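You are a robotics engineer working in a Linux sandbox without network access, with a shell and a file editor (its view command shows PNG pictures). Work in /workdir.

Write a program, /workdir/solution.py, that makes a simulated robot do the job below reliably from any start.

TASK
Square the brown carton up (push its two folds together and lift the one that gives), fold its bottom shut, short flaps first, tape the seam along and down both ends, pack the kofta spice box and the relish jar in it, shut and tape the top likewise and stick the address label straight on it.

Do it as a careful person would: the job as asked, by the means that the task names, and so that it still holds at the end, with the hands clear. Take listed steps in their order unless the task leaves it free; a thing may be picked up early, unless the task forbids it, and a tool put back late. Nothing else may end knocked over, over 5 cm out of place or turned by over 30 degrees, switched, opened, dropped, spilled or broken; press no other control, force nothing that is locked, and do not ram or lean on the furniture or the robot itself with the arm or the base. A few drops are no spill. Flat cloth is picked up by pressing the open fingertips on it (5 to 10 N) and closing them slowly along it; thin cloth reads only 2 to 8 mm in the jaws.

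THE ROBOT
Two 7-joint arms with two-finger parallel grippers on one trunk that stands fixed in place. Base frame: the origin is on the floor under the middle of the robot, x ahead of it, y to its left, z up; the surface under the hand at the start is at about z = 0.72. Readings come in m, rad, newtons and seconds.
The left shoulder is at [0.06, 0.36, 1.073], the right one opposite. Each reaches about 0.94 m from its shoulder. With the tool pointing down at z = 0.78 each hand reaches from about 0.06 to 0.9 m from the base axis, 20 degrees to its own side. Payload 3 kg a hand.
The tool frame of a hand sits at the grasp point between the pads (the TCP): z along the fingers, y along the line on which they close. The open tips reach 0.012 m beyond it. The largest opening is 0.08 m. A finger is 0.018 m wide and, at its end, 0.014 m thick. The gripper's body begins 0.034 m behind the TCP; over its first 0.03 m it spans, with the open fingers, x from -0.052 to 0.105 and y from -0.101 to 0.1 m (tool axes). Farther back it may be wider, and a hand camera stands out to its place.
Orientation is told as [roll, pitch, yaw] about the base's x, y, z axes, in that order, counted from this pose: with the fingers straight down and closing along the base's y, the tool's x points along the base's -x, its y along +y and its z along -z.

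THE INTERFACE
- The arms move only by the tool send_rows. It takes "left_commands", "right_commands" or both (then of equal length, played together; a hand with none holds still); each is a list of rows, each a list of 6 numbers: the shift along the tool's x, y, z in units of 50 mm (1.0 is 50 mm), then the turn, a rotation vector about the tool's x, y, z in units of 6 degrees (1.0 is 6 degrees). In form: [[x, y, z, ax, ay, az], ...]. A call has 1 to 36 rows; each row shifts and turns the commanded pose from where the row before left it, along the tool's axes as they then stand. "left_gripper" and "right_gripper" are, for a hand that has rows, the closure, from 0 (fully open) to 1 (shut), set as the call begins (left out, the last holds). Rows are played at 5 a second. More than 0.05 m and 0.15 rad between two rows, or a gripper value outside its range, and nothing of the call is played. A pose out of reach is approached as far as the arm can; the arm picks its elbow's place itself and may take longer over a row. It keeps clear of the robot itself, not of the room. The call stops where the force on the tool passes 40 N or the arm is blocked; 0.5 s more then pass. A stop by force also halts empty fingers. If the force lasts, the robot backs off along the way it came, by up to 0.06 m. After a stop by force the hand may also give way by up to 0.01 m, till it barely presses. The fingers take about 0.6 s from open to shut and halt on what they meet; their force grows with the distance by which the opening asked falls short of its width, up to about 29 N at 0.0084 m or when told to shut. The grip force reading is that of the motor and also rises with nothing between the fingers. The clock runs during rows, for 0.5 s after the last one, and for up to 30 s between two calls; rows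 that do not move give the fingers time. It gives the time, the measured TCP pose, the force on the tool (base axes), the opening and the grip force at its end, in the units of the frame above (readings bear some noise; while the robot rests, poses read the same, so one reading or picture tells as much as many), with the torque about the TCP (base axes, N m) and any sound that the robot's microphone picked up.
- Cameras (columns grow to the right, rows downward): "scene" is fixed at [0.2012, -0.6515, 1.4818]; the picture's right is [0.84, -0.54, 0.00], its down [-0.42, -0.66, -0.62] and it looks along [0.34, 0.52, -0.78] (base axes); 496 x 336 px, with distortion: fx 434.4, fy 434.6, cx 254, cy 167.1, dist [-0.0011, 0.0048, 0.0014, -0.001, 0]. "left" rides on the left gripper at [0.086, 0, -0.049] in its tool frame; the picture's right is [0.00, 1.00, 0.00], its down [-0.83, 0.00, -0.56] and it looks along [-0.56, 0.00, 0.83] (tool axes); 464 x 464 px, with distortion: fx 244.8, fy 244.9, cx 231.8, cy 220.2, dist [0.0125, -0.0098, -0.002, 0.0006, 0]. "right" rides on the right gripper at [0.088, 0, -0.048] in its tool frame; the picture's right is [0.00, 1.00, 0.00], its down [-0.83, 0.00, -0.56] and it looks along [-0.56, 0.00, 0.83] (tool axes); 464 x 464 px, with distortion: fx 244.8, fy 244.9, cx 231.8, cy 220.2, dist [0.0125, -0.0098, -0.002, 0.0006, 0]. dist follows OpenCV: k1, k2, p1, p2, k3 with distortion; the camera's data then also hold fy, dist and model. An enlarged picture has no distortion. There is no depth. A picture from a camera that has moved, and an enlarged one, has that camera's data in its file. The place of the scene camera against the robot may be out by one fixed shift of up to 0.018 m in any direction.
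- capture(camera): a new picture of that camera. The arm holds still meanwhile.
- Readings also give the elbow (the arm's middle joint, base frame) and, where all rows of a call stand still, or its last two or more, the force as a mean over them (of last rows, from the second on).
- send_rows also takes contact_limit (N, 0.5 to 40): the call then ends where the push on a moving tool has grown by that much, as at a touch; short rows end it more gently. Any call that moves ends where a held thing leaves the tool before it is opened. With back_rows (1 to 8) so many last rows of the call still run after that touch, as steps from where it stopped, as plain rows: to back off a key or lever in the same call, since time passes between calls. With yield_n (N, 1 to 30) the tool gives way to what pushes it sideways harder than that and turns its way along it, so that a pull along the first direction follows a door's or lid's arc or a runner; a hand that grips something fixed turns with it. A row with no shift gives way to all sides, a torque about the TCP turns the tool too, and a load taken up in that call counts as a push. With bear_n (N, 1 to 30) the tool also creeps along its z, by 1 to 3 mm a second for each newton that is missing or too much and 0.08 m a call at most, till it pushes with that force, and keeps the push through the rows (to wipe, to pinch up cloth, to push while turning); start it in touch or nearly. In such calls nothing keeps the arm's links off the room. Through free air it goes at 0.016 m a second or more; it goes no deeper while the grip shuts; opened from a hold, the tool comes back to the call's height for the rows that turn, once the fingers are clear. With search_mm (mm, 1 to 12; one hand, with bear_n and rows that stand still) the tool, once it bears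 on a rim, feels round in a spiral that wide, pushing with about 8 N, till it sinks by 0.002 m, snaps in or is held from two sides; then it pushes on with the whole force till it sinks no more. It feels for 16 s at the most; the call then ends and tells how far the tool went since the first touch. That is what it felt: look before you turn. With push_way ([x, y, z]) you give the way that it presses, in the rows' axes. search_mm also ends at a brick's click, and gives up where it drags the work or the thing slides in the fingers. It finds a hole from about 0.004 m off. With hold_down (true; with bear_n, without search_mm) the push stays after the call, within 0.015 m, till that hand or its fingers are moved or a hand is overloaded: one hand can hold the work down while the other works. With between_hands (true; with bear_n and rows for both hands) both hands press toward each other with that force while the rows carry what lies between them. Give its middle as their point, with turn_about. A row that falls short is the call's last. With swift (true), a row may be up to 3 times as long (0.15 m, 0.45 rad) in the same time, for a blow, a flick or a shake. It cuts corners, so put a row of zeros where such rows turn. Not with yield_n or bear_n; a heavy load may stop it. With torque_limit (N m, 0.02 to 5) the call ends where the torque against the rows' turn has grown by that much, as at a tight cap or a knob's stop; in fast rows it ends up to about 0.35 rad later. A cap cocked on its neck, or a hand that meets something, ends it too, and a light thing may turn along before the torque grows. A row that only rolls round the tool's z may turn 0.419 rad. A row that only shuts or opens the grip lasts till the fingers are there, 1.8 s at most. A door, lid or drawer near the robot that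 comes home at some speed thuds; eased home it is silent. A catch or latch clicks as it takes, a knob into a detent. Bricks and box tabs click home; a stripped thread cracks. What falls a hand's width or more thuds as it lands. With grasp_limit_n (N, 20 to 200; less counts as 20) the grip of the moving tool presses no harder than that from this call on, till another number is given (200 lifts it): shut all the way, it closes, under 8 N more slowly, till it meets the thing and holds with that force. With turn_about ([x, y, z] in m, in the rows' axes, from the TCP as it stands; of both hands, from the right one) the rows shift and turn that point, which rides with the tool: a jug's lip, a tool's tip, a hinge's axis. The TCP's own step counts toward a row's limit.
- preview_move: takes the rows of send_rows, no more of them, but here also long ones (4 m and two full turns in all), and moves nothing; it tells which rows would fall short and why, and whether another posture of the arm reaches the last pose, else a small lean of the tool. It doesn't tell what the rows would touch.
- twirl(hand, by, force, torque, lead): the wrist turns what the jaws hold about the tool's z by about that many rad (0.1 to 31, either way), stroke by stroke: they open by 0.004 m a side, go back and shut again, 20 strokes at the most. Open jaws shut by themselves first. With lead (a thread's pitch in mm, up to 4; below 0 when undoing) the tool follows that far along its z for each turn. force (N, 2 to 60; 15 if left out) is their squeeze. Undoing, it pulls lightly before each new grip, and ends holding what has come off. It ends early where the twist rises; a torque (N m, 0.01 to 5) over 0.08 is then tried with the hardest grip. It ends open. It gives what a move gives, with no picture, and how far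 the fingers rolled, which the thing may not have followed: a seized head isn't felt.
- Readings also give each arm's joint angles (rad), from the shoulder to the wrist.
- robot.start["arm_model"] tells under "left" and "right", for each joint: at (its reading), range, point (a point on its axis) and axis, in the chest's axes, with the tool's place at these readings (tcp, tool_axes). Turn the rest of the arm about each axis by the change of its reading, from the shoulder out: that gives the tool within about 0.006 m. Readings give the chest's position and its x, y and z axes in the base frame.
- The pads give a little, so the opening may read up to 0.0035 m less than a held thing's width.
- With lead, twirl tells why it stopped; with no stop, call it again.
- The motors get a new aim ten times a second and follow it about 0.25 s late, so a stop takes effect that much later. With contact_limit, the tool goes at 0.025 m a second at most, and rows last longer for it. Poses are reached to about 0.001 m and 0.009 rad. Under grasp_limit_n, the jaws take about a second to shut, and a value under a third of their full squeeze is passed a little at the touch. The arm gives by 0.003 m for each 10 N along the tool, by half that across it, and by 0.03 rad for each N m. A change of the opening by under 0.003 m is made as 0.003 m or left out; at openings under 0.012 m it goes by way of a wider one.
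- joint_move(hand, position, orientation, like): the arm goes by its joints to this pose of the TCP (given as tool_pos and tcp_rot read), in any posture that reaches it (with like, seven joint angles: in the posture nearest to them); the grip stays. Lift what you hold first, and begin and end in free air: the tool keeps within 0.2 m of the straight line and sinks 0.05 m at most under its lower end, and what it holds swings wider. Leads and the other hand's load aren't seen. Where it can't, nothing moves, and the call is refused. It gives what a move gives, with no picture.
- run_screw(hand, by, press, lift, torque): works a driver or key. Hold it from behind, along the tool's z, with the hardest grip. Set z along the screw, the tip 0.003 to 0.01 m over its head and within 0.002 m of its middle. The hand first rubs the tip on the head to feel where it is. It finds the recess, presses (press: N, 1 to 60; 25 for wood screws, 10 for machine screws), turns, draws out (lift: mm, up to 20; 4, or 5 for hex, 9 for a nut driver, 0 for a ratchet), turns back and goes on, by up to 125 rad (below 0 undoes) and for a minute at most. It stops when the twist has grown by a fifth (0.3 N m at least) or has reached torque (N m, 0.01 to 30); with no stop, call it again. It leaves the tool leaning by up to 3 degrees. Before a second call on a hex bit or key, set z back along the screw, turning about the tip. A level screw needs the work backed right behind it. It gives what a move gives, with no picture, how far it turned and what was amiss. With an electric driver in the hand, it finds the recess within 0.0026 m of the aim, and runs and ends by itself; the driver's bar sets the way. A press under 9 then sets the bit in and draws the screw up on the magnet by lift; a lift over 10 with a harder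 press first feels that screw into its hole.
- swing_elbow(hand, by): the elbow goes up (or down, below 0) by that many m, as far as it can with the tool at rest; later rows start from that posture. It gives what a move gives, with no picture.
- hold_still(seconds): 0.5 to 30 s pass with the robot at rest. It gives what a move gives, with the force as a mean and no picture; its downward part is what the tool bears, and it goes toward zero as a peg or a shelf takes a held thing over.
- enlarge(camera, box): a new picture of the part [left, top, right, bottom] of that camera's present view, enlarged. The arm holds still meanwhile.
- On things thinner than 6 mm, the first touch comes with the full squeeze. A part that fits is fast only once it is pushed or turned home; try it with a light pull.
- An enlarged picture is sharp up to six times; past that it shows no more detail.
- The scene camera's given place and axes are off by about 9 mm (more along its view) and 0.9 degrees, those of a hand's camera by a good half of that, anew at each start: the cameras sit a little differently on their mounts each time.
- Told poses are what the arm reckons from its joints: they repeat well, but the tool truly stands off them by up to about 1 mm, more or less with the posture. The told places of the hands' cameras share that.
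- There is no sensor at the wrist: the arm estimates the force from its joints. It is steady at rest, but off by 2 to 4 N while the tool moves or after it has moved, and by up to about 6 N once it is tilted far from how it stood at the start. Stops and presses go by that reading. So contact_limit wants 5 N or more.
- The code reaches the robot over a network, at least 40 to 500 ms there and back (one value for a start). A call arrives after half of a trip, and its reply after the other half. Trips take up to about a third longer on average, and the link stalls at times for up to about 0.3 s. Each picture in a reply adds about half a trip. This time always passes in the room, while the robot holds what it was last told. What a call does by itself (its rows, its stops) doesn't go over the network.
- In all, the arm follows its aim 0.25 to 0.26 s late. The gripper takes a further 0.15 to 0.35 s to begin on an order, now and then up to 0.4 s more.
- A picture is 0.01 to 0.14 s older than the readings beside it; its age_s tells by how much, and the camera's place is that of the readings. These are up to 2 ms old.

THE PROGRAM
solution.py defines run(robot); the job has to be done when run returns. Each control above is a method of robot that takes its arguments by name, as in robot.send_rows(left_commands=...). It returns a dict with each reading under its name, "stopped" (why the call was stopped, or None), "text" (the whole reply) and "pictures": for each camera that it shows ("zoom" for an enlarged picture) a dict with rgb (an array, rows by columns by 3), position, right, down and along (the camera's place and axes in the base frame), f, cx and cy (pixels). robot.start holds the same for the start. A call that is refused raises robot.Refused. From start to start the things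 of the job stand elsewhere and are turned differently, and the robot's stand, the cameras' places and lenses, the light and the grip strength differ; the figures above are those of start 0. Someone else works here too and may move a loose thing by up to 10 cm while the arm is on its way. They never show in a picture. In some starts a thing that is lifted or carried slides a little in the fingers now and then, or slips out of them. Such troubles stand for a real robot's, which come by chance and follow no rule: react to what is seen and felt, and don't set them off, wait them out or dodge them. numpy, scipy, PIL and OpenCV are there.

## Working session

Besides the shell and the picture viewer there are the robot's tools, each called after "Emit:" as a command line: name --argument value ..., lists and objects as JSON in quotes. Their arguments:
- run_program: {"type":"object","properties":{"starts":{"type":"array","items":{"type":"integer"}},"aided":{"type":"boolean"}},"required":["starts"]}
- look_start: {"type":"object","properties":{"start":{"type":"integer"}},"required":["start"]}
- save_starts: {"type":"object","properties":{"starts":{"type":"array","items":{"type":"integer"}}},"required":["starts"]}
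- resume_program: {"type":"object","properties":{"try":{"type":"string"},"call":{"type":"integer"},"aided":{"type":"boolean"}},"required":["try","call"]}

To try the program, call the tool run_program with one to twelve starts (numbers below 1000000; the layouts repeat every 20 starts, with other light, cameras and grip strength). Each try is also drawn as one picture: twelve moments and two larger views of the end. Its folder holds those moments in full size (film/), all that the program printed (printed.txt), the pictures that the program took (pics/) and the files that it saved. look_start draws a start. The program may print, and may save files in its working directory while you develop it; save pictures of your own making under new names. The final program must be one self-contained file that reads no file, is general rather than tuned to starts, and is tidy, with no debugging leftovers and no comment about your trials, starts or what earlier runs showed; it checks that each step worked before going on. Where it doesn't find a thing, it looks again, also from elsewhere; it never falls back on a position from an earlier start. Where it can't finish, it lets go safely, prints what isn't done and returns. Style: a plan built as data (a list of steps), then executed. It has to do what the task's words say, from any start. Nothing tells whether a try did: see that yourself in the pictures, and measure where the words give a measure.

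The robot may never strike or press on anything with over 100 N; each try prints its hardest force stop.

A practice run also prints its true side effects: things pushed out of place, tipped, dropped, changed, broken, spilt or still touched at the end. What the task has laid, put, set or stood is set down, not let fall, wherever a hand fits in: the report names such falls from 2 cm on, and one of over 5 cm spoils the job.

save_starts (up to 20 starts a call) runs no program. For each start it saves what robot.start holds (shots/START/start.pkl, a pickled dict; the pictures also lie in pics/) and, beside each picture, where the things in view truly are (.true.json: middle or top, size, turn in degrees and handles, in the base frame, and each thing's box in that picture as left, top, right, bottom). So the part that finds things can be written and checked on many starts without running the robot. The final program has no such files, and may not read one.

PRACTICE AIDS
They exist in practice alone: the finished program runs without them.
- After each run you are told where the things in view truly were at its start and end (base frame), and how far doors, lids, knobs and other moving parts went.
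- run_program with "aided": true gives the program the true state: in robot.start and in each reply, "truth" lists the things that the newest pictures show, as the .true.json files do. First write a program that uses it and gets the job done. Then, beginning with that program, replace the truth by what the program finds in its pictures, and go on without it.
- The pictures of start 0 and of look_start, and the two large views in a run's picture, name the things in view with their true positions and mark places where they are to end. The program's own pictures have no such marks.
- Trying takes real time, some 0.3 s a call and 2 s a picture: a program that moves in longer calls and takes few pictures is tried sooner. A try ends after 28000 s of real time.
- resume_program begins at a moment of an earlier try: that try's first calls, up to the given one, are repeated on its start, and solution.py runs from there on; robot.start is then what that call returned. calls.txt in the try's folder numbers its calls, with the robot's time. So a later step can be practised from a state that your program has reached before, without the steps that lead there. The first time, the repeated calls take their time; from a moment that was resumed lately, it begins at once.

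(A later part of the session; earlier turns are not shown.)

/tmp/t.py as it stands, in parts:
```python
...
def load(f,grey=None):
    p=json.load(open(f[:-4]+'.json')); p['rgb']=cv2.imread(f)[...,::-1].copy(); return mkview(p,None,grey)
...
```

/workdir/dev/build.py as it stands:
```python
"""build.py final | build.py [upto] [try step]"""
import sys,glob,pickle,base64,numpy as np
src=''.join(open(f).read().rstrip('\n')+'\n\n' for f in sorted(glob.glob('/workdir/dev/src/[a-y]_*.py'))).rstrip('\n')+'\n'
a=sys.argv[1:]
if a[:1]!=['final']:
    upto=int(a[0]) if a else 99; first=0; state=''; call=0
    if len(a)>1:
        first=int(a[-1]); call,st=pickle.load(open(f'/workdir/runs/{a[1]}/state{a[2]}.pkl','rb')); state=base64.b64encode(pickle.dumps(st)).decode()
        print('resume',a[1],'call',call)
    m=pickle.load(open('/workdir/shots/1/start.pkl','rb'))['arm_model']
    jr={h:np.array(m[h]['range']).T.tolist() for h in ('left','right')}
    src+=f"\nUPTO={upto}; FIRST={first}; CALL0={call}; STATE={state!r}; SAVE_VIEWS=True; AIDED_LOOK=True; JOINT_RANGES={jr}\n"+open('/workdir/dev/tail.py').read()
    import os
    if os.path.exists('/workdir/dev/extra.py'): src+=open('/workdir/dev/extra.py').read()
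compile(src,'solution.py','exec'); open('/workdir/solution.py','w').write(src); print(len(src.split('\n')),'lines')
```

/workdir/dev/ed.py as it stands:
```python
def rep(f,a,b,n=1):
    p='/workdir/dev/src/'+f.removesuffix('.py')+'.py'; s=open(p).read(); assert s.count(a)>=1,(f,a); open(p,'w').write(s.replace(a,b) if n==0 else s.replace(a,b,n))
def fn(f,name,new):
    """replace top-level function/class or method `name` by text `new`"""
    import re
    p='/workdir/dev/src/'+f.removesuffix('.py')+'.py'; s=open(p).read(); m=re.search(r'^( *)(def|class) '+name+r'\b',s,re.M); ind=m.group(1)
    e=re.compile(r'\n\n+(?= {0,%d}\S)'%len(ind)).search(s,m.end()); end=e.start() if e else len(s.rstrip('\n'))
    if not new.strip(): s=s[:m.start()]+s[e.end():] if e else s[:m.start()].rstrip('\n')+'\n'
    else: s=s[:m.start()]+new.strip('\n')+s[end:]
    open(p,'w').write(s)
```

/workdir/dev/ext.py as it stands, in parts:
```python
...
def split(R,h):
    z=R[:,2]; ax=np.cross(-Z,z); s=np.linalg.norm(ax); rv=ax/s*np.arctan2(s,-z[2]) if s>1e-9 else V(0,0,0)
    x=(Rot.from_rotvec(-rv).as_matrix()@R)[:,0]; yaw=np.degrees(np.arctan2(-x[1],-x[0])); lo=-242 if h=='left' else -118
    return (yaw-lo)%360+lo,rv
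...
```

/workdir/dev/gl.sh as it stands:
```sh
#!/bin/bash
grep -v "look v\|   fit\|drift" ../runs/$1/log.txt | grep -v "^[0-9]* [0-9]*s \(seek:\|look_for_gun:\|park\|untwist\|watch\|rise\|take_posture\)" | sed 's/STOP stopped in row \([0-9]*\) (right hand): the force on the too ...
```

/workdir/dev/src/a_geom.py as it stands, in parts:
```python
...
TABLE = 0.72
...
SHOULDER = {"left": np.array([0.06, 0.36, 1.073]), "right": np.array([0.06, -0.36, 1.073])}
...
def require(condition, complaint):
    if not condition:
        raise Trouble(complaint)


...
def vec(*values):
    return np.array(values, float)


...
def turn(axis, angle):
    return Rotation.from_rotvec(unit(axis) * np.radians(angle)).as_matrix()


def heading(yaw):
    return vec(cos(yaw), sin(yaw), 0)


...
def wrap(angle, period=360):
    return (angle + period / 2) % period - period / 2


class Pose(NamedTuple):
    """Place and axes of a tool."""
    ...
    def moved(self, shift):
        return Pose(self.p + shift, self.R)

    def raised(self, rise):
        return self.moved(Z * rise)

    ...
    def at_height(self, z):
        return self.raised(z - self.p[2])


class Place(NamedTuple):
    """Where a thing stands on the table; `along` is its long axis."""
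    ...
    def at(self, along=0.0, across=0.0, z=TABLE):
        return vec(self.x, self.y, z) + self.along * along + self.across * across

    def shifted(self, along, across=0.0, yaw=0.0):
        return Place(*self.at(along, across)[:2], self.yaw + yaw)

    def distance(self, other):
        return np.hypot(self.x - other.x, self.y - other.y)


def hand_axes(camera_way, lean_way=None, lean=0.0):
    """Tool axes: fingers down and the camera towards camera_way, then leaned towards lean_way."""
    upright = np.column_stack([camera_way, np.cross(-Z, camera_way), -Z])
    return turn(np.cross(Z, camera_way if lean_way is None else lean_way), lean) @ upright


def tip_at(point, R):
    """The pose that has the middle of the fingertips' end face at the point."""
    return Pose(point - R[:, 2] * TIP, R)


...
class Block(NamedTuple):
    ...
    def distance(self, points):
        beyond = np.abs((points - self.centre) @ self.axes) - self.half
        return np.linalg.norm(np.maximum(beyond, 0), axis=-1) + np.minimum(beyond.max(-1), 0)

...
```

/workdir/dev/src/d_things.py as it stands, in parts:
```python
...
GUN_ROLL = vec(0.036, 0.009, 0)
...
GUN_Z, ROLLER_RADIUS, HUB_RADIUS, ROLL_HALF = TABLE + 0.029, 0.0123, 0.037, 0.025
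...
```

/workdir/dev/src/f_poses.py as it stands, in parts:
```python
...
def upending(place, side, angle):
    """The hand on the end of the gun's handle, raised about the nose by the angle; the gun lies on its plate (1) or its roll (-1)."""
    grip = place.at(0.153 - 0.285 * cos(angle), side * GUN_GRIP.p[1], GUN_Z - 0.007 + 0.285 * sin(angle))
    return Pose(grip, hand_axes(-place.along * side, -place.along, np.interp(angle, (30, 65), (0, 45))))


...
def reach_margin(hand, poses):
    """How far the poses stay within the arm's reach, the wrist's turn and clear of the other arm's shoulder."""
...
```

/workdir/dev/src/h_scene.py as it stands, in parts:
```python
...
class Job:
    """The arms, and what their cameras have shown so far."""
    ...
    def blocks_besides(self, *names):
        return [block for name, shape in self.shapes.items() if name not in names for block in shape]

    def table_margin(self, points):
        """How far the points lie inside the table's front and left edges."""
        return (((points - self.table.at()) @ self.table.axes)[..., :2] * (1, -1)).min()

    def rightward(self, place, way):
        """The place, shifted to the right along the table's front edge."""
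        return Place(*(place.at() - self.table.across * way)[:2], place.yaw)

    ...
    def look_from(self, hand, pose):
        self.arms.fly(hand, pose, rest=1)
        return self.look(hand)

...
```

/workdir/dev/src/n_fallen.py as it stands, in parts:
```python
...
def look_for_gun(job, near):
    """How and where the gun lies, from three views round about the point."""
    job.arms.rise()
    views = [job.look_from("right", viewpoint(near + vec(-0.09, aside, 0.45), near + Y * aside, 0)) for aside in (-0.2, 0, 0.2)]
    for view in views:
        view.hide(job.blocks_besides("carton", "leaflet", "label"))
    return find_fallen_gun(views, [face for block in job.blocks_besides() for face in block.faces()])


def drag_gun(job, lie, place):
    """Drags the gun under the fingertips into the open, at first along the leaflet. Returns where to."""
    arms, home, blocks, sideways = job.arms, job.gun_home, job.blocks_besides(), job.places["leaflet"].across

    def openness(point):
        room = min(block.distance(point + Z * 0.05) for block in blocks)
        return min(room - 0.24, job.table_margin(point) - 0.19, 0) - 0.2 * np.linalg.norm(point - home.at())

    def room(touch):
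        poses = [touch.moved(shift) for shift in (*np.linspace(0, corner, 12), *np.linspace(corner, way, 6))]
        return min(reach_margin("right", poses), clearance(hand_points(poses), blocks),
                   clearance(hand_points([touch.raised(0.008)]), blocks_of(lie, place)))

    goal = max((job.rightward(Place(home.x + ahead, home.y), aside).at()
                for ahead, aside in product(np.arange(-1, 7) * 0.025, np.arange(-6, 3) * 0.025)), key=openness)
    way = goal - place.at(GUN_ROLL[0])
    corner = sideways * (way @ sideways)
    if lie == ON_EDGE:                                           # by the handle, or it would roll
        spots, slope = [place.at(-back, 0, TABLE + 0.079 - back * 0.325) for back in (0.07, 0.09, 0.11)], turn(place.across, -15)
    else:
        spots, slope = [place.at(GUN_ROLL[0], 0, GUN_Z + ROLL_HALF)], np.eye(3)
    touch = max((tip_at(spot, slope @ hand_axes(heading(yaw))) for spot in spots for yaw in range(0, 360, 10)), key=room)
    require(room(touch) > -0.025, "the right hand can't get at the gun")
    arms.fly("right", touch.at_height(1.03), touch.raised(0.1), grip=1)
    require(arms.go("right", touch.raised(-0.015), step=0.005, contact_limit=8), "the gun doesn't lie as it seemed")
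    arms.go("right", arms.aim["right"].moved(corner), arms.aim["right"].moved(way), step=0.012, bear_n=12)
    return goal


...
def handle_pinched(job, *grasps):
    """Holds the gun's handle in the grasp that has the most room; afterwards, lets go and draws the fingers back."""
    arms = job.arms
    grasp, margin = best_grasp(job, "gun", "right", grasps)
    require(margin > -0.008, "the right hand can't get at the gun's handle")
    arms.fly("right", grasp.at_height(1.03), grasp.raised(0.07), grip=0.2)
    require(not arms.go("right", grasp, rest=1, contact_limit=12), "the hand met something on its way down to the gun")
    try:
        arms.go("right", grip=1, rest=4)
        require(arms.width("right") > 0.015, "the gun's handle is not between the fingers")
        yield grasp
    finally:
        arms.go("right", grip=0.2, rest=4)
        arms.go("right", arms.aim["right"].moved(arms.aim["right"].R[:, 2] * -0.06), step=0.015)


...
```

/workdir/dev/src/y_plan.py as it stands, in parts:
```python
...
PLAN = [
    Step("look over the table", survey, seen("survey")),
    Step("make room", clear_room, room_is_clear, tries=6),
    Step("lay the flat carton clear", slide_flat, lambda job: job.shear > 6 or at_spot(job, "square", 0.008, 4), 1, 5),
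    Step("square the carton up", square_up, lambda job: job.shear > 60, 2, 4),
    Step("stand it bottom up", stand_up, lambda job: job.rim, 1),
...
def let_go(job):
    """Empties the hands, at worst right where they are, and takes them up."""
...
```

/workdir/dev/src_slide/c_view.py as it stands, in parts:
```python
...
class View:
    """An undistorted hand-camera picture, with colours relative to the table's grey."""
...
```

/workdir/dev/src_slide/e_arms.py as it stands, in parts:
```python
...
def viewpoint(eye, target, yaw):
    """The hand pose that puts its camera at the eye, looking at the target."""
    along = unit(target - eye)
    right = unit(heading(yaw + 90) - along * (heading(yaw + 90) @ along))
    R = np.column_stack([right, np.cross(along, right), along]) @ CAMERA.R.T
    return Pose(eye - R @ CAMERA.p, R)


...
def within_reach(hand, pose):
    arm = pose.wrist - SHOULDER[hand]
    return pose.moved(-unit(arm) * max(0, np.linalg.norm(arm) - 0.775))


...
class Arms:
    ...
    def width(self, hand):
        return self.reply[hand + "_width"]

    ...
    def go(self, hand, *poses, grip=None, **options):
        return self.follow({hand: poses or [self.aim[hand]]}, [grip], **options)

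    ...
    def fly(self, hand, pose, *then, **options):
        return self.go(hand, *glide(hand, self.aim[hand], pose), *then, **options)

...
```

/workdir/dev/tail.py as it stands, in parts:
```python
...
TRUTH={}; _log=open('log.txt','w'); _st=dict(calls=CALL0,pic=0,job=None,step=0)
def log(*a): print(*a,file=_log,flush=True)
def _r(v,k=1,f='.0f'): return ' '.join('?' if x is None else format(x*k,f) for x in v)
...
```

```bash
cd /workdir/dev; cat > extra.py <<'EOF'
def retrieve_gun(job):
    arms=job.arms; job.gun_home=job.gun_home or job.places['gun']
    def G():
        arms.robot.capture(camera='scene'); g=TRUTH['red tape gun']; return Place(*g['centre'][:2],g['yaw']),g
    arms.fly('right',Pose(vec(.6,-.45,.95),hand_axes(heading(-70))))
    for k,(yaw,dy) in enumerate(((-70,-.06),(-105,-.04),(-105,.04),(-20,-.04),(0,.04),(40,-.04),(90,.04),(140,-.04),(170,.04),(185,-.04),(185,.04))):
        p,g=G(); touch=tip_at(p.at(.036,0,GUN_Z+ROLL_HALF),hand_axes(heading(yaw)))
        try:
            arms.go('right',arms.aim['right'].at_height(1.0)); arms.fly('right',touch.at_height(1.0),touch.raised(.06),touch.raised(.015),grip=1,rest=3)
            arms.go('right',touch.raised(-.015),step=.005,contact_limit=8)
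            arms.go('right',arms.aim['right'].moved(Y*dy),step=.012,bear_n=12); r='ok'
        except Trouble as e: r='STOP'
        w=arms.width('right'); f=arms.reply['right_wrist_force']; q7=arms.reply['right_joint angles'][6]
        arms.go('right',arms.aim['right'].raised(.06))
        q,g=G(); log('EXP',k,yaw,dy,r,f'w{w*1000:.0f} q7 {q7:.2f}',_r(f),_r(q.at()-p.at(),1000),q.yaw,g['tilt'])
    raise KeyError('end')
EOF
python build.py 19 140_start348 18_296 18
```

```text
resume 140_start348 call 296
2344 lines
```

Emit:
resume_program --try "140_start348" --call 296 --aided true

```text
start 348: the program ran to its end; ended at 795 s after 81 calls; force stops 2, the hardest at 40 N; side effects: none; picture: runs/142_start348/film.png
truly, at the start (base frame, m): brown carton middle [0.51, -0.131, 0.722], turned -108.0 degrees; kofta spice box middle [0.389, 0.166, 0.74], turned -67.0 degrees; brown carton inside top [0.468, -0.117, 0.798], turned -108.0 degrees; relish jar middle [0.53, 0.296, 0.752], turned -72.0 degrees; address label middle [0.543, 0.103, 0.795], turned -83.0 degrees; leaflet middle [0.821, -0.133, 0.853], turned -88.0 degrees; brown carton left top flap middle [0.602, -0.124, 0.728], turned to 0.0 degrees (shut 90.0, open 0.0); brown carton front top flap middle [0.594, -0.159, 0.722], turned to 0.0 degrees (shut 90.0, open 0.0); brown carton back top flap middle [0.548, -0.301, 0.731], turned to 0.0 degrees (shut 90.0, open 0.0); brown carton left wall middle [0.521, -0.098, 0.728], turned to 2.0 degrees (shut 90.0, open 0.0); label feeder middle [0.569, 0.106, 0.757], turned -83.0 degrees; brown carton right top flap middle [0.533, -0.333, 0.724], turned to -0.0 degrees (shut 90.0, open 0.0); brown carton back wall middle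 [0.463, -0.274, 0.731], turned to 178.0 degrees (shut 90.0, open 0.0); brown carton right wall middle [0.452, -0.307, 0.724], turned to 2.0 degrees (shut 90.0, open 0.0); brown carton left bottom flap middle [0.44, -0.071, 0.728], turned to 0.0 degrees (shut 90.0, open 0.0); brown carton front bottom flap middle [0.426, -0.103, 0.722], turned to 0.0 degrees (shut 90.0, open 0.0)
truly, at the end (base frame, m): brown carton middle [0.434, -0.156, 0.772], turned 30.0 degrees; kofta spice box middle [0.461, -0.196, 0.743], turned 120.0 degrees; address label middle [0.543, 0.103, 0.795], turned -83.0 degrees; red tape gun middle [0.739, -0.438, 0.747], turned -151.0 degrees; brown carton back wall middle [0.514, -0.288, 0.772], turned to 91.3 degrees (shut 90.0, open 0.0); brown carton back top flap middle [0.499, -0.263, 0.848], turned to 48.8 degrees (shut 90.0, open 0.0); brown carton right top flap middle [0.538, -0.186, 0.821], turned to 87.9 degrees (shut 90.0, open 0.0); brown carton right wall middle [0.571, -0.167, 0.772], turned to 88.7 degrees (shut 90.0, open 0.0); brown carton right bottom flap middle [0.538, -0.186, 0.725], turned to 89.7 degrees (shut 90.0, open 0.0); brown carton left top flap middle [0.41, -0.258, 0.821], turned to 87.8 degrees (shut 90.0, open 0.0); leaflet middle [0.87, -0.126, 0.853], turned -76.0 degrees; brown carton front top flap middle [0.449, -0.181, 0.848], turned to 48.4 degrees (shut 90.0, open 0.0); brown carton left wall middle [0.377, -0.278, 0.772], turned to 88.7 degrees (shut 90.0, open 0.0); label feeder middle [0.569, 0.106, 0.757], turned -83.0 degrees
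truly, parts that move: brown carton left top flap turns from 90 (shut) to 0 (open) degrees: 0 at the start, 0 to 87.8 on the way, 87.8 at the end; brown carton front top flap turns from 90 (shut) to 0 (open) degrees: 0 at the start, 0 to 48.4 on the way, 48.4 at the end; brown carton back top flap turns from 90 (shut) to 0 (open) degrees: 0 at the start, 0 to 48.8 on the way, 48.8 at the end; brown carton left wall turns from 90 (shut) to 0 (open) degrees: 2 at the start, 2 to 88.7 on the way, 88.7 at the end; brown carton right top flap turns from 90 (shut) to 0 (open) degrees: -0 at the start, -0 to 87.9 on the way, 87.9 at the end; brown carton back wall turns from 90 (shut) to 0 (open) degrees: 178 at the start, 91.3 to 178 on the way, 91.3 at the end; brown carton right wall turns from 90 (shut) to 0 (open) degrees: 2 at the start, 2 to 88.7 on the way, 88.7 at the end; brown carton left bottom flap turns from 90 (shut) to 0 (open) degrees: 0 at the start, 0 to 0 on the way, 0 at the end
CRASH KeyError('end')
```

```bash
cd /workdir/dev; grep "^EXP\|limit" ../runs/142_start348/log.txt | cut -c1-200
```

```text
EXP 0 -70 -0.06 ok w0 q7 -2.03 2 3 12 11 -56 0 -150.0 176
EXP 1 -105 -0.04 ok w0 q7 -1.50 -0 4 12 6 -34 0 -150.0 176
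EXP 2 -105 0.04 ok w0 q7 -1.39 -1 -1 14 12 39 0 -151.0 176
EXP 3 -20 -0.04 ok w0 q7 -2.87 2 3 11 6 -37 0 -150.0 176
EXP 4 0 0.04 ok w0 q7 -3.09 2 -4 11 7 37 0 -151.0 176
EXP 5 40 -0.04 ok w0 q7 1.82 -0 4 14 5 -37 0 -150.0 176
EXP 6 90 0.04 ok w0 q7 1.09 2 -3 12 6 37 0 -151.0 176
EXP 7 140 -0.04 ok w0 q7 0.23 -0 -0 11 8 -38 0 -151.0 176
360 775s retrieve_gun:2336<tape_seam:1726 |R 692 -482 792 F 0 -2 0 w1.8 e-16 | =  STOP stopped in row 15 (right hand): the force on the tool passed its limit at 40 N (the readin
EXP 8 170 0.04 STOP w2 q7 -0.24 0 -2 0 4 -1 0 -151.0 176
367 784s retrieve_gun:2338<tape_seam:1726 |R 697 -493 791 F 0 -1 4 w0.2 e-14 | =  STOP stopped in row 3 (right hand): the force on the tool passed its limit at 40 N (the reading *gun 731 -476 749 y-15
EXP 9 185 -0.04 STOP w0 q7 -0.50 0 -1 4 5 -9 0 -150.0 176
EXP 10 185 0.04 ok w0 q7 -0.43 1 -5 8 6 38 0 -151.0 176
```

```bash
cd /workdir/dev; cat > /tmp/e.py <<'EOF'
from ed import *
rep('n_fallen','''    views = [job.look_from("right", viewpoint(near + vec(-0.09, aside, 0.45), near + Y * aside, 0)) for aside in (-0.2, 0, 0.2)]
''','''    views = [job.look_from("right", within_reach("right", viewpoint(near + vec(-0.09, aside, 0.45), near + Y * aside, 0)))
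             for aside in (-0.2, 0, 0.2)]
''')
rep('n_fallen','''        spots, slope = [place.at(-back, 0, TABLE + 0.079 - back * 0.325) for back in (0.07, 0.09, 0.11)], turn(place.across, -15)
    else:
        spots, slope = [place.at(GUN_ROLL[0], 0, GUN_Z + ROLL_HALF)], np.eye(3)
    touch = max((tip_at(spot, slope @ hand_axes(heading(yaw))) for spot in spots for yaw in range(0, 360, 10)), key=room)
    require(room(touch) > -0.025, "the right hand can't get at the gun")
    arms.fly("right", touch.at_height(1.03), touch.raised(0.1), grip=1)
''','''        spots, slopes = [place.at(-back, 0, TABLE + 0.079 - back * 0.325) for back in (0.07, 0.09, 0.11)], (15, 5, 0)
    else:
        spots, slopes = [place.at(GUN_ROLL[0], 0, GUN_Z + ROLL_HALF)], [0]
    touches = [tip_at(spot, turn(place.across, -slope) @ hand_axes(heading(yaw)))
               for spot, slope, yaw in product(spots, slopes, range(0, 360, 10))]
    touch = max(touches, key=lambda touch: min(room(touch), 0.003) + 0.003 * abs(touch.R[:, 0] @ sideways))
    require(room(touch) > -0.025, "the right hand can't get at the gun")
    arms.fly("right", within_reach("right", touch.at_height(1.03)), touch.raised(0.1), grip=1)
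''')
rep('n_fallen','''arms.fly("right", grasp.at_height(1.03), grasp.raised(0.07), grip=0.2)''','''arms.fly("right", within_reach("right", grasp.at_height(1.03)), grasp.raised(0.07), grip=0.2)''')
EOF
export PYTHONPATH=.:$PYTHONPATH; python /tmp/e.py
cat > x_stop.txt <<'EOF'
View.share=_share0
_look_gun0=look_for_gun
def look_for_gun(job,near):
    r=_look_gun0(job,near); job.arms.robot.capture(camera='scene'); g=TRUTH.get('red tape gun')
    log('LIE',r[0],_r(r[1][:2],1000),f'{wrap(r[1].yaw):.0f} true',_r(g['centre'],1000),g['yaw'],g['tilt']); return r
_take0=take
def take(job,name,hand,grasps):
    g=_take0(job,name,hand,grasps)
    if name=='gun' and grasps is moving_grasps:
        job.arms.robot.capture(camera='scene'); log('TAKEN',TRUTH.get('red tape gun')); let_go(job); raise KeyError('end')
    return g
PLAN[9]=PLAN[9]._replace(tries=2); FULL=PLAN
EOF
cp x_stop.txt extra.py; python build.py 10 140_start355 9_185 9; sed -n 100,160p src/d_things.py
```

```text
resume 140_start355 call 185
2343 lines

def blocks_of(name, place):
    """A thing on the table (of the carton, its flat state) as boxes to keep clear of."""
    if name == "carton":
        return [Block.standing(place, (-0.112, 0.262), (-0.127, 0.127), (0, 0.013))]
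    if name == "jar":
        return [Block.standing(place.shifted(0, 0, yaw), (-0.026, 0.026), (-0.014, 0.014), (0, JAR_HEIGHT))
                for yaw in (0, 60, 120)]
    if name == "box":
        return [Block(place.at(z=TABLE + BOX_SIZE[2] / 2), place.axes, BOX_SIZE / 2)]
    if name == ON_EDGE:
        return [Block.standing(place, span, (-0.03, 0.03), (0, top)) for span, top in (((-0.02, 0.07), 0.108), ((0.07, 0.14), 0.158))]
    if name in (ON_PLATE, OVERTURNED):
        roll = place.shifted(*GUN_ROLL[:2])
        handle = Block.standing(place, *GUN_HANDLE[:2], (0, 0.045))
        nose = Block.standing(place, (0.08, 0.155), (-0.063, -0.015), (0, 0.056))
        return [Block.standing(roll.shifted(0, 0, yaw), (-0.054, 0.054), (-0.023, 0.023), (0, 0.058))
                for yaw in (0, 45, 90, 135)] + [handle, nose]
    if name == "label":
        return [Block.standing(place, (-0.033, 0.086), (-0.06, 0.06), (0, 0.075)),
                Block.standing(place, (-0.057, -0.033), (-0.038, 0.038), (0.06, 0.076))]
    axes = turn(place.across, LEAFLET_LEAN) @ place.axes
    return [Block.spanning(place.at(), axes, (0, 0.05), (-LEAFLET_WIDTH / 2, LEAFLET_WIDTH / 2), (0, LEAFLET_HEIGHT))]


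def standing_block(place, rim, splay):
    half = SIDE + FLAP * sin(max(0, splay))
    return Block.standing(place, (-END, END), (-half, half), (0, rim + FLAP - TABLE))


def block_faces(name, place):
    return [face for block in blocks_of(name, place) for face in block.faces()]


def card_contrast(view):
    return view.warmth, view.brown, view.neutral


def filled(mask, size):
    return cv2.morphologyEx(mask.astype(np.uint8), cv2.MORPH_CLOSE, np.ones((size, size), np.uint8)) > 0


def solid(mask):
    """The mask without its specks and thin lines."""
    return cv2.morphologyEx(mask.astype(np.uint8), cv2.MORPH_OPEN, np.ones((5, 5), np.uint8))


LYING = Outline(lying_faces, card_contrast)
LABEL = Outline(label_faces, lambda v: (v.rgb.min(2), v.white, ~v.white))
JAR = Outline(lid_faces, lambda v: (v.rgb[..., 1] - v.rgb[..., 2], v.yellow, v.free))
BOX = Outline(lambda values: block_faces("box", Place(*values)), lambda v: (v.warmth, v.warm, v.neutral))
GUN = Outline(gun_faces, lambda v: (v.rgb[..., 0] - 2 * v.rgb[..., 1] + 0.8 * v.rgb[..., 2], v.red, ~v.red))
LIES = {ON_PLATE: GUN, OVERTURNED: GUN._replace(faces=overturned_gun_faces), ON_EDGE: GUN._replace(faces=edgewise_gun_faces)}


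class Looks(NamedTuple):
    """How to search for a thing: its shape and colour, the level that shows it, the yaws it may have."""
    faces: Callable
    colour: Callable
    z: float
    yaws: range
```

Emit:
resume_program --try "140_start355" --call 185 --aided true

```text
start 355: the program ran to its end; ended at 604 s after 67 calls; force stops 0; side effects: none; picture: runs/143_start355/film.png
truly, at the start (base frame, m): brown carton middle [0.576, -0.168, 0.722], turned -93.0 degrees; kofta spice box middle [0.606, 0.058, 0.74], turned -25.0 degrees; brown carton inside top [0.531, -0.166, 0.798], turned -93.0 degrees; relish jar middle [0.47, -0.024, 0.752], turned -12.0 degrees; address label middle [0.758, 0.026, 0.795], turned -94.0 degrees; brown carton back wall middle [0.568, -0.318, 0.731], turned to 178.0 degrees (shut 90.0, open 0.0); brown carton back bottom flap middle [0.479, -0.313, 0.731], turned to 0.0 degrees (shut 90.0, open 0.0); brown carton right wall middle [0.566, -0.353, 0.724], turned to 2.0 degrees (shut 90.0, open 0.0); brown carton back top flap middle [0.656, -0.323, 0.731], turned to 0.0 degrees (shut 90.0, open 0.0); brown carton front bottom flap middle [0.487, -0.163, 0.722], turned to 0.0 degrees (shut 90.0, open 0.0); brown carton left bottom flap middle [0.493, -0.129, 0.728], turned to 0.0 degrees (shut 90.0, open 0.0); brown carton left wall middle [0.578, -0.133, 0.728], turned to 2.0 degrees (shut 90.0, open 0.0); brown carton front top flap middle [0.664, -0.173, 0.722], turned to 0.0 degrees (shut 90.0, open 0.0); brown carton left top flap middle [0.662, -0.138, 0.728], turned to 0.0 degrees (shut 90.0, open 0.0); label feeder middle [0.784, 0.024, 0.757], turned -94.0 degrees
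truly, at the end (base frame, m): brown carton middle [0.547, -0.07, 0.846], turned -165.0 degrees; kofta spice box middle [0.671, 0.149, 0.74], turned 0.0 degrees; relish jar middle [0.579, 0.238, 0.752], turned -16.0 degrees; address label middle [0.758, 0.026, 0.795], turned -94.0 degrees; brown carton back bottom flap middle [0.573, -0.191, 0.92], turned to 52.5 degrees (shut 90.0, open 0.0); brown carton front bottom flap middle [0.555, -0.099, 0.92], turned to 52.4 degrees (shut 90.0, open 0.0); brown carton right bottom flap middle [0.493, -0.166, 0.894], turned to 88.7 degrees (shut 90.0, open 0.0); brown carton back wall middle [0.581, -0.22, 0.846], turned to 92.4 degrees (shut 90.0, open 0.0); brown carton left bottom flap middle [0.635, -0.125, 0.894], turned to 88.7 degrees (shut 90.0, open 0.0); brown carton right wall middle [0.456, -0.174, 0.846], turned to 87.6 degrees (shut 90.0, open 0.0); brown carton back top flap middle [0.581, -0.22, 0.758], turned to -0.1 degrees (shut 90.0, open 0.0); brown carton front top flap middle [0.548, -0.071, 0.758], turned to 1.7 degrees (shut 90.0, open 0.0); brown carton right top flap middle [0.456, -0.174, 0.762], turned to -0.0 degrees (shut 90.0, open 0.0)
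truly, parts that move: brown carton back wall turns from 90 (shut) to 0 (open) degrees: 178 at the start, 45 to 178 on the way, 92.4 at the end; brown carton back bottom flap turns from 90 (shut) to 0 (open) degrees: 0 at the start, -17.3 to 90.5 on the way, 52.5 at the end; brown carton right wall turns from 90 (shut) to 0 (open) degrees: 2 at the start, 2 to 135 on the way, 87.6 at the end; brown carton back top flap turns from 90 (shut) to 0 (open) degrees: 0 at the start, -0.1 to 2.9 on the way, -0.1 at the end; brown carton front bottom flap turns from 90 (shut) to 0 (open) degrees: 0 at the start, -2.3 to 90 on the way, 52.4 at the end; brown carton left bottom flap turns from 90 (shut) to 0 (open) degrees: 0 at the start, 0 to 113.9 on the way, 88.7 at the end; brown carton left wall turns from 90 (shut) to 0 (open) degrees: 2 at the start, 2 to 135 on the way, 87.6 at the end; brown carton front top flap turns from 90 (shut) to 0 (open) degrees: 0 at the start, -1 to 3.2 on the way, 1.7 at the end
Trouble on trying to tape the bottom: the right hand can't get at the gun's handle
Trouble on trying to tape the bottom: the right hand can't get at the gun's handle
Stopped, as it doesn't work. Not done: tape the bottom; turn it upright; spread the top open; pack the spice b
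```

```bash
cd /workdir/dev; W=190 ./gl.sh 143_start355 60
```

```text
== 9 tape the bottom (call 185)
LIE gun on edge 709 -246 -143 true 715 -240 769 -144.0 90
201 484s drag_gun:1867 |R 764 -204 889 F 3 -2 1 w0.0 e7 | = 
202 489s drag_gun:1868 |R 765 -205 795 F 2 -2 2 w0.0 e9 | =  STOP r21 changed
203 497s drag_gun:1869 |R 788 -615 795 F 5 -1 10 w0.0 e5 | =  *gun 734 -639 769 y-158 t90
204 499s drag_gun:1869 |R 746 -618 795 F 4 -0 12 w0.0 e5 | =  *gun 692 -642 769 y-158 t90
LIE gun on edge 681 -648 -157 true 691 -642 769 -158.0 90
!! TROUBLE Trouble("the right hand can't get at the gun's handle") 50
   cpu 16s  carton=(0.565,-0.144,15)[2,0,-0] label=(0.759,0.028,-4)[1,2,-0] gun=(0.657,-0.681,29)[-49,-18,7] leaflet=(0.864,-0.272,4)[-1,5,1] jar=(0.579,0.241,0)[-0,3] box=(0.671,0.151,-0)[0
== 9 tape the bottom (call 219)
LIE gun on edge 687 -644 -156 true 691 -642 769 -158.0 90
235 567s drag_gun:1867 |R 752 -617 891 F 3 -2 -1 w0.0 e1 | = 
236 572s drag_gun:1868 |R 752 -617 792 F 2 -0 1 w0.0 e2 | =  STOP r22 changed
237 574s drag_gun:1869 |R 755 -639 792 F 0 2 11 w0.0 e2 | =  *gun 692 -654 769 y-169 t90
LIE gun on edge 699 -655 -165 true 692 -654 769 -169.0 90
!! TROUBLE Trouble("the right hand can't get at the gun's handle") 50
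   cpu 15s  carton=(0.566,-0.144,15)[2,0,-0] label=(0.759,0.028,-4)[1,2,-0] gun=(0.657,-0.681,29)[-44,-7,18] leaflet=(0.864,-0.272,4)[-1,5,1] jar=(0.579,0.241,0)[-0,3] box=(0.671,0.151,-0)[0
```

```bash
cd /workdir/dev; sed -n 70,140p tail.py | cut -c1-220; ls ../runs/140_start355 | head -40; grep -n "def best_grasp" -A22 src/j_room.py
```

```text
    return v,f
def _plain(x):
    if isinstance(x,Place): return ('Place',tuple(x))
    if isinstance(x,Pose): return ('Pose',tuple(x))
    if isinstance(x,Block): return ('Block',tuple(x))
    if isinstance(x,list): return [_plain(v) for v in x]
    if isinstance(x,tuple): return ('tuple',[_plain(v) for v in x])
    if isinstance(x,dict): return {k:_plain(v) for k,v in x.items()}
    return x
def _rich(x):
    if isinstance(x,tuple) and len(x)==2 and isinstance(x[0],str): return tuple(_rich(x[1])) if x[0]=='tuple' else {'Place':Place,'Pose':Pose,'Block':Block}[x[0]](*x[1])
    if isinstance(x,list): return [_rich(v) for v in x]
    if isinstance(x,dict): return {k:_rich(v) for k,v in x.items()}
    return x
def true_place(name):
    n,d={'carton':('brown carton',0),'label':('address label',90),'jar':('relish jar',0),'box':('kofta spice box',0),'gun':('red tape gun',0),'leaflet':('leaflet',90)}.get(name,('',0))
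    if n not in TRUTH: return None
    g=TRUTH[n]; p=Place(*g['centre'][:2],g['yaw']+d)
    if name=='carton' and g['centre'][2]>0.76:
        w=TRUTH.get(n+' left wall',TRUTH.get(n+' right wall',{})).get('now',90); s=1 if g['centre'][2]>0.81 else -1
        return p.shifted(0.075*cos(w),s*(0.0018+0.075*sin(w)))
    return p.shifted(-0.0965) if name=='leaflet' else p
def errs(job):
    s=''
    for name,p in job.places.items():
        t=true_place(name)
        if t is None: s+=f' {name}=({p.x:.3f},{p.y:.3f},{p.yaw:.0f})'; continue
        d=p.axes.T@(p.at()-t.at())*1000; s+=f' {name}=({p.x:.3f},{p.y:.3f},{p.yaw:.0f})[{d[0]:.0f},{d[1]:.0f}'+('' if name=='jar' else f',{wrap(p.yaw-t.yaw,180):.0f}')+']'
    return s
_perform0=perform
def _perform(job,step):
    k=FULL.index(step)
    _st['job']=job; t0=time.process_time(); log(f"== {k} {step.name} (call {_st['calls']})")
    pickle.dump((_st['calls'],_plain(dict({a:b for a,b in job.__dict__.items() if a!='arms'},aim=job.arms.aim))),open(f'state{k}.pkl' if not os.path.exists(f'state{k}.pkl') else f'state{k}_{_st["calls"]}.pkl','wb'))
    if k>=UPTO: raise Trouble('end of the practice')
    def action(job):
        try: return step.action(job)
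        except Exception as e:
            log('!! TROUBLE',repr(e)[:200],traceback.extract_tb(e.__traceback__)[-1].lineno)
            if not isinstance(e,Trouble): log(traceback.format_exc())
            raise
    try: _perform0(job,step._replace(action=action))
    finally:
        if AIDED_LOOK and TRUTH: job.arms.robot.capture(camera='scene')
        log(f'   cpu {time.process_time()-t0:.0f}s',errs(job),f'sh {job.shear:.0f} fl',_r(job.flaps),'|',tcarton(True)); pickle.dump(TRUTH,open(f'truth{k}.pkl','wb'))
perform=_perform; FULL=list(PLAN)
if STATE:
    _init0=Job.__init__
    def _init(job,robot):
        _init0(job,robot); st=_rich(pickle.loads(base64.b64decode(STATE))); job.arms.aim=st.pop('aim'); job.__dict__.update(st)
    Job.__init__=_init
    PLAN=[s_._replace(done=lambda job,d=s_.done: _st['job'] is None or d(job)) if k_<FIRST else s_ for k_,s_ in enumerate(PLAN)]; FULL=PLAN
_run0=run; _print=print
def run(robot):
    globals()['print']=lambda *a,**k: _print(*a,**k) if k else _print(' '.join(map(str,a))[:110])
    try: _run0(Proxy(robot))
    except Exception as e: _print('CRASH',repr(e)[:150]); log(traceback.format_exc())
_grip0=handle_in
def handle_in(view):
    job=_st['job']
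    if TRUTH: job.arms.robot.capture(camera='scene')
    g=TRUTH.get('red tape gun'); P=job.arms.pose('right'); r=_grip0(view)
    log('   handle',_r(r),'grip',job.arms.reply['right_finger_force'],*(('gun in hand',_r(P.R.T@(vec(*g['centre'])-P.p),1000,'.1f'),'tilt',g.get('tilt')) if g else ()))
    return r
_share0=View.share
def _share(*a):
    r=_share0(*a); log(f'   share {r:.2f}'); return r
View.share=_share
_tape0=tape_shows
def tape_shows(*a):
    r=_tape0(*a); log('   tape_shows',r); return r
calls.txt
film
film.png
log.txt
pics
printed.txt
solution.py
state0.pkl
state1.pkl
state1_37.pkl
state2.pkl
state3.pkl
state4.pkl
state5.pkl
state6.pkl
state7.pkl
state8.pkl
state9.pkl
state9_185.pkl
state9_207.pkl
state9_227.pkl
state9_249.pkl
state9_271.pkl
state9_293.pkl
truth0.pkl
truth1.pkl
truth2.pkl
truth3.pkl
truth4.pkl
truth5.pkl
truth6.pkl
truth7.pkl
truth8.pkl
truth9.pkl
v002l.pkl
v003r.pkl
v005r.pkl
v007r.pkl
v009r.pkl
v012l.pkl
54:def best_grasp(job, name, hand, poses):
55-    """The easiest of the poses, and its margin."""
56-    margins = [grasp_margin(job, name, hand, pose, job.blocks_besides(name)) for pose in poses]
57-    efforts = [0.00004 * abs(twist_and_lean(hand, pose)[0] - (60 if hand == "right" else -70))
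58-               + 0.1 * np.linalg.norm(pose.p - job.places[name].at()) for pose in poses]
59-    best = np.argmax(np.subtract(margins, efforts))
60-    return poses[best], margins[best]
61-
62-
63-def open_carton(job):
64-    return standing_block(job.carton if job.rim == RIM_UPRIGHT else job.spots["work"], RIM_UPRIGHT, 50)
65-
66-
67-def handy(job, name, place):
68-    """The margin with which the right hand can take the thing from that place when the carton stands open."""
69-    blocks = job.blocks_besides(name, "box", "carton") + [open_carton(job)]
70-    poses = packing_grasps(name, place)[::2 if name == "jar" else 1]
71-    return max(grasp_margin(job, name, "right", pose, blocks) for pose in poses)
72-
73-
74-def take(job, name, hand, grasps):
75-    """Looks at the thing from just above and shuts the fingers on it. Returns the grasp."""
76-    arms = job.arms
```

```bash
cd /workdir/dev; sed -n 1,53p src/j_room.py; sed -n 76,125p src/j_room.py; cat > /tmp/t_goal.py <<'EOF'
import glob,pickle,sys
src=''.join(open(f).read()+'\n' for f in sorted(glob.glob('/workdir/dev/src/[a-y]_*.py'))); exec(src)
def _rich(x):
    if isinstance(x,tuple) and len(x)==2 and isinstance(x[0],str): return tuple(_rich(x[1])) if x[0]=='tuple' else {'Place':Place,'Pose':Pose,'Block':Block}[x[0]](*x[1])
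    if isinstance(x,list): return [_rich(v) for v in x]
    if isinstance(x,dict): return {k:_rich(v) for k,v in x.items()}
    return x
jobs={}
for f in sorted(glob.glob('/workdir/runs/1[0-4]?_start*/state9.pkl'))[::-1]:
    n=int(f.split('start')[1].split('/')[0])%20
    if n in jobs: continue
    st=_rich(pickle.load(open(f,'rb'))[1]); j=Job.__new__(Job); j.__dict__.update(st)
    if 'gun' in j.places and j.table: jobs[n]=j
for n,job in sorted(jobs.items()):
    home=job.places['gun']; job.shapes.pop('gun',0); blocks=job.blocks_besides(); out=f'{n:2d} home {home.x:.2f} {home.y:.2f} {home.yaw:3.0f}'
    for lim in (9,0.6,0.56):
        def terms(point): return min(block.distance(point + Z * 0.05) for block in blocks)-0.24, job.table_margin(point)-0.19, lim-np.linalg.norm((point-SHOULDER['right'])[:2])
        def openness(point): return min(*terms(point),0)-0.2*np.linalg.norm(point-home.at())
        goal=max((job.rightward(Place(home.x+a,home.y),s).at() for a,s in product(np.arange(-6,7)*0.025,np.arange(-6,3)*0.025)),key=openness)
        m=[]
        for yaw in (-180,-150,-120):
            p=Place(*goal[:2],yaw).shifted(-0.036)
            g=[Pose(p.at(-0.07, 0, TABLE + 0.046), hand_axes(p.along * end, -p.along, 22)) for end in (1, -1)]
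            m.append((max(reach_margin('right',[x]) for x in g),reach_margin('right',[upending(p,-1,a) for a in (0,30,65)])))
        t=terms(goal); out+=f' | {goal[0]:.2f} {goal[1]:.2f} r{t[0]*1e3:4.0f} t{t[1]*1e3:4.0f} tip{min(x[0] for x in m)*1e3:4.0f} up{min(x[1] for x in m)*1e3:4.0f}'
    print(out)
EOF
python /tmp/t_goal.py
```

```text
# ---------------------------------------------------------------- steps: making room

def choose_spots(job):
    """Picks the places where the carton is squared, stood up and worked on: in reach and clear of what must stay."""
    fixed = job.blocks_besides("carton", "jar", "box")
    lasting = job.blocks_besides("carton", "jar", "box", "gun") + blocks_of("gun", job.rightward(job.places["gun"], max(GUN_ASIDE)))
    flat, sweep, sheet = job.carton, squaring_room(), sheet_room(Place(0, 0))

    def way_room(place):
        return clearance(placed(sheet, place), fixed)

    def for_squaring(place):
        left, right = zip(*[squaring(drifted(place, angle), angle, 0) for angle in (2, 90, 137)])
        pinches = down_to_roof(place.shifted(DRIFT), 88)
        pinches += lifted_by_roof(pinches[-1], place)
        reach = min(reach_margin("left", [*left[:2], *pinches]), reach_margin("right", right) - 0.018)
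        support = job.table_margin(np.array([place.at(along, -HEIGHT / 2) for along in (-0.12, 0.27)])) - 0.02
        way = max(map(way_room, corners_between(flat, place))) + 0.008
        effort = 0.03 * place.distance(flat) + 0.0003 * abs(place.yaw - flat.yaw)
        return min(clearance(placed(sweep, place), fixed), reach, support, way, 0.015) - effort

    def for_standing(place):
        reach = reach_margin("left", [stood_down(place).raised(0.05), astride_corners(place, 70, 0.025)[0]])
        support = job.table_margin(place.at()) - 0.14
        return min(clearance(placed(stand, place), fixed), reach, support, 0.025) - 0.02 * place.distance(work)

    def for_working(place):
        reach = min(reach_margin("right", taping_extremes(place, RIM_INVERTED) + taping_extremes(place, RIM_UPRIGHT)),
                    reach_margin("left", [astride_seam(place, RIM_INVERTED, 0.05).raised(0.13)]))
        support = job.table_margin(place.at()) - 0.12
        room = clearance(place.at(z=0) + rooms[place.yaw], lasting)
        handle = np.linalg.norm((place.at(-0.332) - SHOULDER["right"])[:2]) - 0.11
        packing = 0.57 - np.linalg.norm((place.at() - SHOULDER["right"])[:2])
        return min(room, reach, support, handle, packing, 0.02) - 0.0004 * place.yaw - 0.02 * abs(place.y + 0.16)

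    rooms, stand = {yaw: working_room(yaw) for yaw in (15, 20, 25, 30)}, standing_room()
    work = max((Place(*p) for p in product(np.arange(0.45, 0.6, 0.01), np.arange(-0.25, -0.07, 0.015), rooms)), key=for_working)
    upend = max((Place(x, y, -90) for x, y in product(np.arange(0.44, 0.62, 0.02), np.arange(-0.24, 0, 0.02))), key=for_standing)
    shifts = product(np.arange(-8, 9) * 0.015, np.arange(-12, 4) * 0.015, (0, np.clip(-90 - flat.yaw, -12, 12)))
    square = max((flat.shifted(*shift) for shift in shifts), key=for_squaring)
    corner = max(corners_between(flat, square), key=way_room)
    job.spots = {"flat": flat, "corner": corner, "square": square, "stand": upend, "work": work}
    job.needed = underside(sheet_room(flat, corner), placed(sweep, square), placed(stand, upend), work.at(z=0) + rooms[work.yaw])


def grasp_margin(job, name, hand, pose, blocks):
    """The room and reach that a hand has to spare when it takes the thing in that pose."""
    reach = reach_margin(hand, [pose, pose.raised(0.2)])
    margin = reach if reach < -0.01 else min(reach, 0.025, clearance(hand_points([pose], OPENING[name]), blocks))
    return margin - 0.015 * sum(pose.unlikeness(other) < 0.2 for other in job.barred)


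    arms = job.arms
    pose, margin = best_grasp(job, name, hand, grasps(name, job.places[name]))
    require(margin > -0.008, f"the {hand} hand can't get at the {name}")
    arms.rise(hand)
    arms.fly(hand, pose.at_height(1.03), pose.raised(0.14), grip=1 - OPENING[name] / 0.08, rest=1)
    for height in (0.06, 0.0):
        job.confirm(name, hand)
        pose = min(grasps(name, job.places[name]), key=pose.unlikeness)
        if arms.go(hand, pose.raised(height), rest=1, **({} if height else {"contact_limit": 12})):
            job.barred.append(pose)
            raise Trouble(f"the hand met something on its way down to the {name}")
    job.held = (name, hand, pose)
    arms.go(hand, grip=1, rest=4)
    del job.shapes[name]
    require(abs(arms.width(hand) - THICKNESS[name]) < 0.007, f"the {name} is not properly between the fingers")
    return pose


def still_held(job):
    name, hand, _ = job.held
    return job.arms.width(hand) > max(THICKNESS[name] - 0.007, 0.0012)


def release(job):
    (name, hand, _), job.held = job.held, None
    job.arms.go(hand, grip=1 - OPENING[name] / 0.08, rest=4)


def set_down(job, pose):
    """Lowers what is held until it stands, and lets go."""
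    arms, (name, hand, _) = job.arms, job.held
    job.held = (name, hand, pose)
    if arms.aim[hand].p[2] > pose.p[2] + 0.04:
        arms.go(hand, pose.raised(0.035), step=0.03)
    with suppress(Trouble):
        arms.go(hand, pose.raised(-0.002), step=0.003, contact_limit=8)
    release(job)


def leeway(job, blocks):
    """How far the blocks keep from the room that the carton takes until it stands."""
    return 0.05 if job.rim else clearance(job.needed, blocks)


def relocate(job, name):
    """Moves the jar or the box out of the way, if possible to where the right hand gets at it."""
    arms, others = job.arms, job.blocks_besides(name)
    fellow = job.places["box" if name == "jar" else "jar"]

    def freedom(place):
 0 home 0.57 -0.65  35 | 0.57 -0.65 r  28 t  26 tip  14 up  21 | 0.57 -0.65 r  28 t  26 tip  14 up  21 | 0.55 -0.62 r  25 t   1 tip  46 up  53
 1 home 0.51 -0.60  11 | 0.54 -0.60 r  63 t  -3 tip  61 up  69 | 0.54 -0.60 r  63 t  -3 tip  61 up  69 | 0.54 -0.60 r  63 t  -3 tip  61 up  69
 2 home 0.53 -0.51  13 | 0.53 -0.51 r   2 t  37 tip  95 up 106 | 0.53 -0.51 r   2 t  37 tip  95 up 106 | 0.53 -0.51 r   2 t  37 tip  95 up 106
 3 home 0.46 -0.56  10 | 0.49 -0.56 r  41 t  -4 tip 122 up 116 | 0.49 -0.56 r  41 t  -4 tip 122 up 116 | 0.49 -0.56 r  41 t  -4 tip 122 up 116
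 4 home 0.52 -0.61  14 | 0.49 -0.66 r  -9 t   0 tip  82 up  87 | 0.49 -0.66 r  -9 t   0 tip  82 up  87 | 0.49 -0.66 r  -9 t   0 tip  82 up  87
 5 home 0.59 -0.47   4 | 0.59 -0.47 r   9 t  45 tip  45 up  57 | 0.59 -0.47 r   9 t  45 tip  45 up  57 | 0.59 -0.47 r   9 t  45 tip  45 up  57
 6 home 0.56 -0.55  10 | 0.59 -0.55 r  63 t  -2 tip  26 up  36 | 0.59 -0.55 r  63 t  -2 tip  26 up  36 | 0.59 -0.53 r  39 t  -2 tip  32 up  43
 7 home 0.48 -0.56  12 | 0.53 -0.58 r   6 t  35 tip  77 up  85 | 0.53 -0.58 r   6 t  35 tip  77 up  85 | 0.53 -0.58 r   6 t  35 tip  77 up  85
 8 home 0.50 -0.50   8 | 0.57 -0.55 r   4 t  75 tip  46 up  56 | 0.57 -0.55 r   4 t  75 tip  46 up  56 | 0.57 -0.55 r   4 t  75 tip  46 up  56
 9 home 0.61 -0.57 -11 | 0.59 -0.62 r  -3 t  -3 tip   9 up  17 | 0.59 -0.62 r  -3 t  -3 tip   9 up  17 | 0.59 -0.59 r -14 t  -3 tip  17 up  26
10 home 0.56 -0.65  10 | 0.59 -0.65 r  65 t  -5 tip  -4 up   3 | 0.59 -0.65 r  65 t  -5 tip  -4 up   3 | 0.59 -0.55 r  33 t  -5 tip  28 up  38
11 home 0.45 -0.47  31 | 0.43 -0.52 r -10 t -17 tip 129 up 116 | 0.43 -0.52 r -10 t -17 tip 129 up 116 | 0.43 -0.52 r -10 t -17 tip 129 up 116
12 home 0.66 -0.68  11 | 0.63 -0.68 r   3 t  39 tip -55 up -48 | 0.61 -0.63 r -10 t  14 tip -13 up  -6 | 0.58 -0.58 r -10 t -11 tip  26 up  35
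13 home 0.54 -0.51  13 | 0.54 -0.51 r  -2 t  48 tip  82 up  93 | 0.54 -0.51 r  -2 t  48 tip  82 up  93 | 0.54 -0.51 r  -2 t  48 tip  82 up  93
14 home 0.57 -0.70  -5 | 0.57 -0.70 r  -2 t  21 tip  -2 up   4 | 0.57 -0.70 r  -2 t  21 tip  -2 up   4 | 0.54 -0.65 r   5 t  -4 tip  41 up  48
15 home 0.66 -0.68  29 | 0.66 -0.68 r  63 t  61 tip -77 up -70 | 0.61 -0.61 r  63 t  11 tip  -5 up   4 | 0.58 -0.61 r  86 t -14 tip  18 up  27
16 home 0.70 -0.49  34 | 0.70 -0.49 r  28 t  59 tip -66 up -54 | 0.65 -0.46 r  -0 t   9 tip -14 up  -1 | 0.62 -0.46 r  -9 t -16 tip  11 up  23
17 home 0.49 -0.50  10 | 0.49 -0.52 r   5 t  -2 tip 127 up 119 | 0.49 -0.52 r   5 t  -2 tip 127 up 119 | 0.49 -0.52 r   5 t  -2 tip 127 up 119
18 home 0.59 -0.57  34 | 0.59 -0.57 r  80 t   0 tip  19 up  28 | 0.59 -0.57 r  80 t   0 tip  19 up  28 | 0.59 -0.55 r  57 t   0 tip  25 up  35
19 home 0.58 -0.64  -9 | 0.58 -0.64 r  37 t  31 tip  14 up  22 | 0.58 -0.64 r  37 t  31 tip  14 up  22 | 0.55 -0.61 r  53 t   6 tip  46 up  54
```

```bash
cd /workdir/dev; cat > /tmp/e.py <<'EOF'
from ed import *
rep('n_fallen','''        return min(room - 0.24, job.table_margin(point) - 0.19, 0) - 0.2 * np.linalg.norm(point - home.at())
''','''        reach = 0.56 - np.linalg.norm((point - SHOULDER["right"])[:2])
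        return min(room - 0.24, job.table_margin(point) - 0.19, reach, 0) - 0.2 * np.linalg.norm(point - home.at())
''')
rep('n_fallen','np.arange(-1, 7) * 0.025','np.arange(-6, 7) * 0.025')
EOF
export PYTHONPATH=.:$PYTHONPATH; python /tmp/e.py; cp x_drop2.txt extra.py; python build.py
```

```text
2350 lines
```

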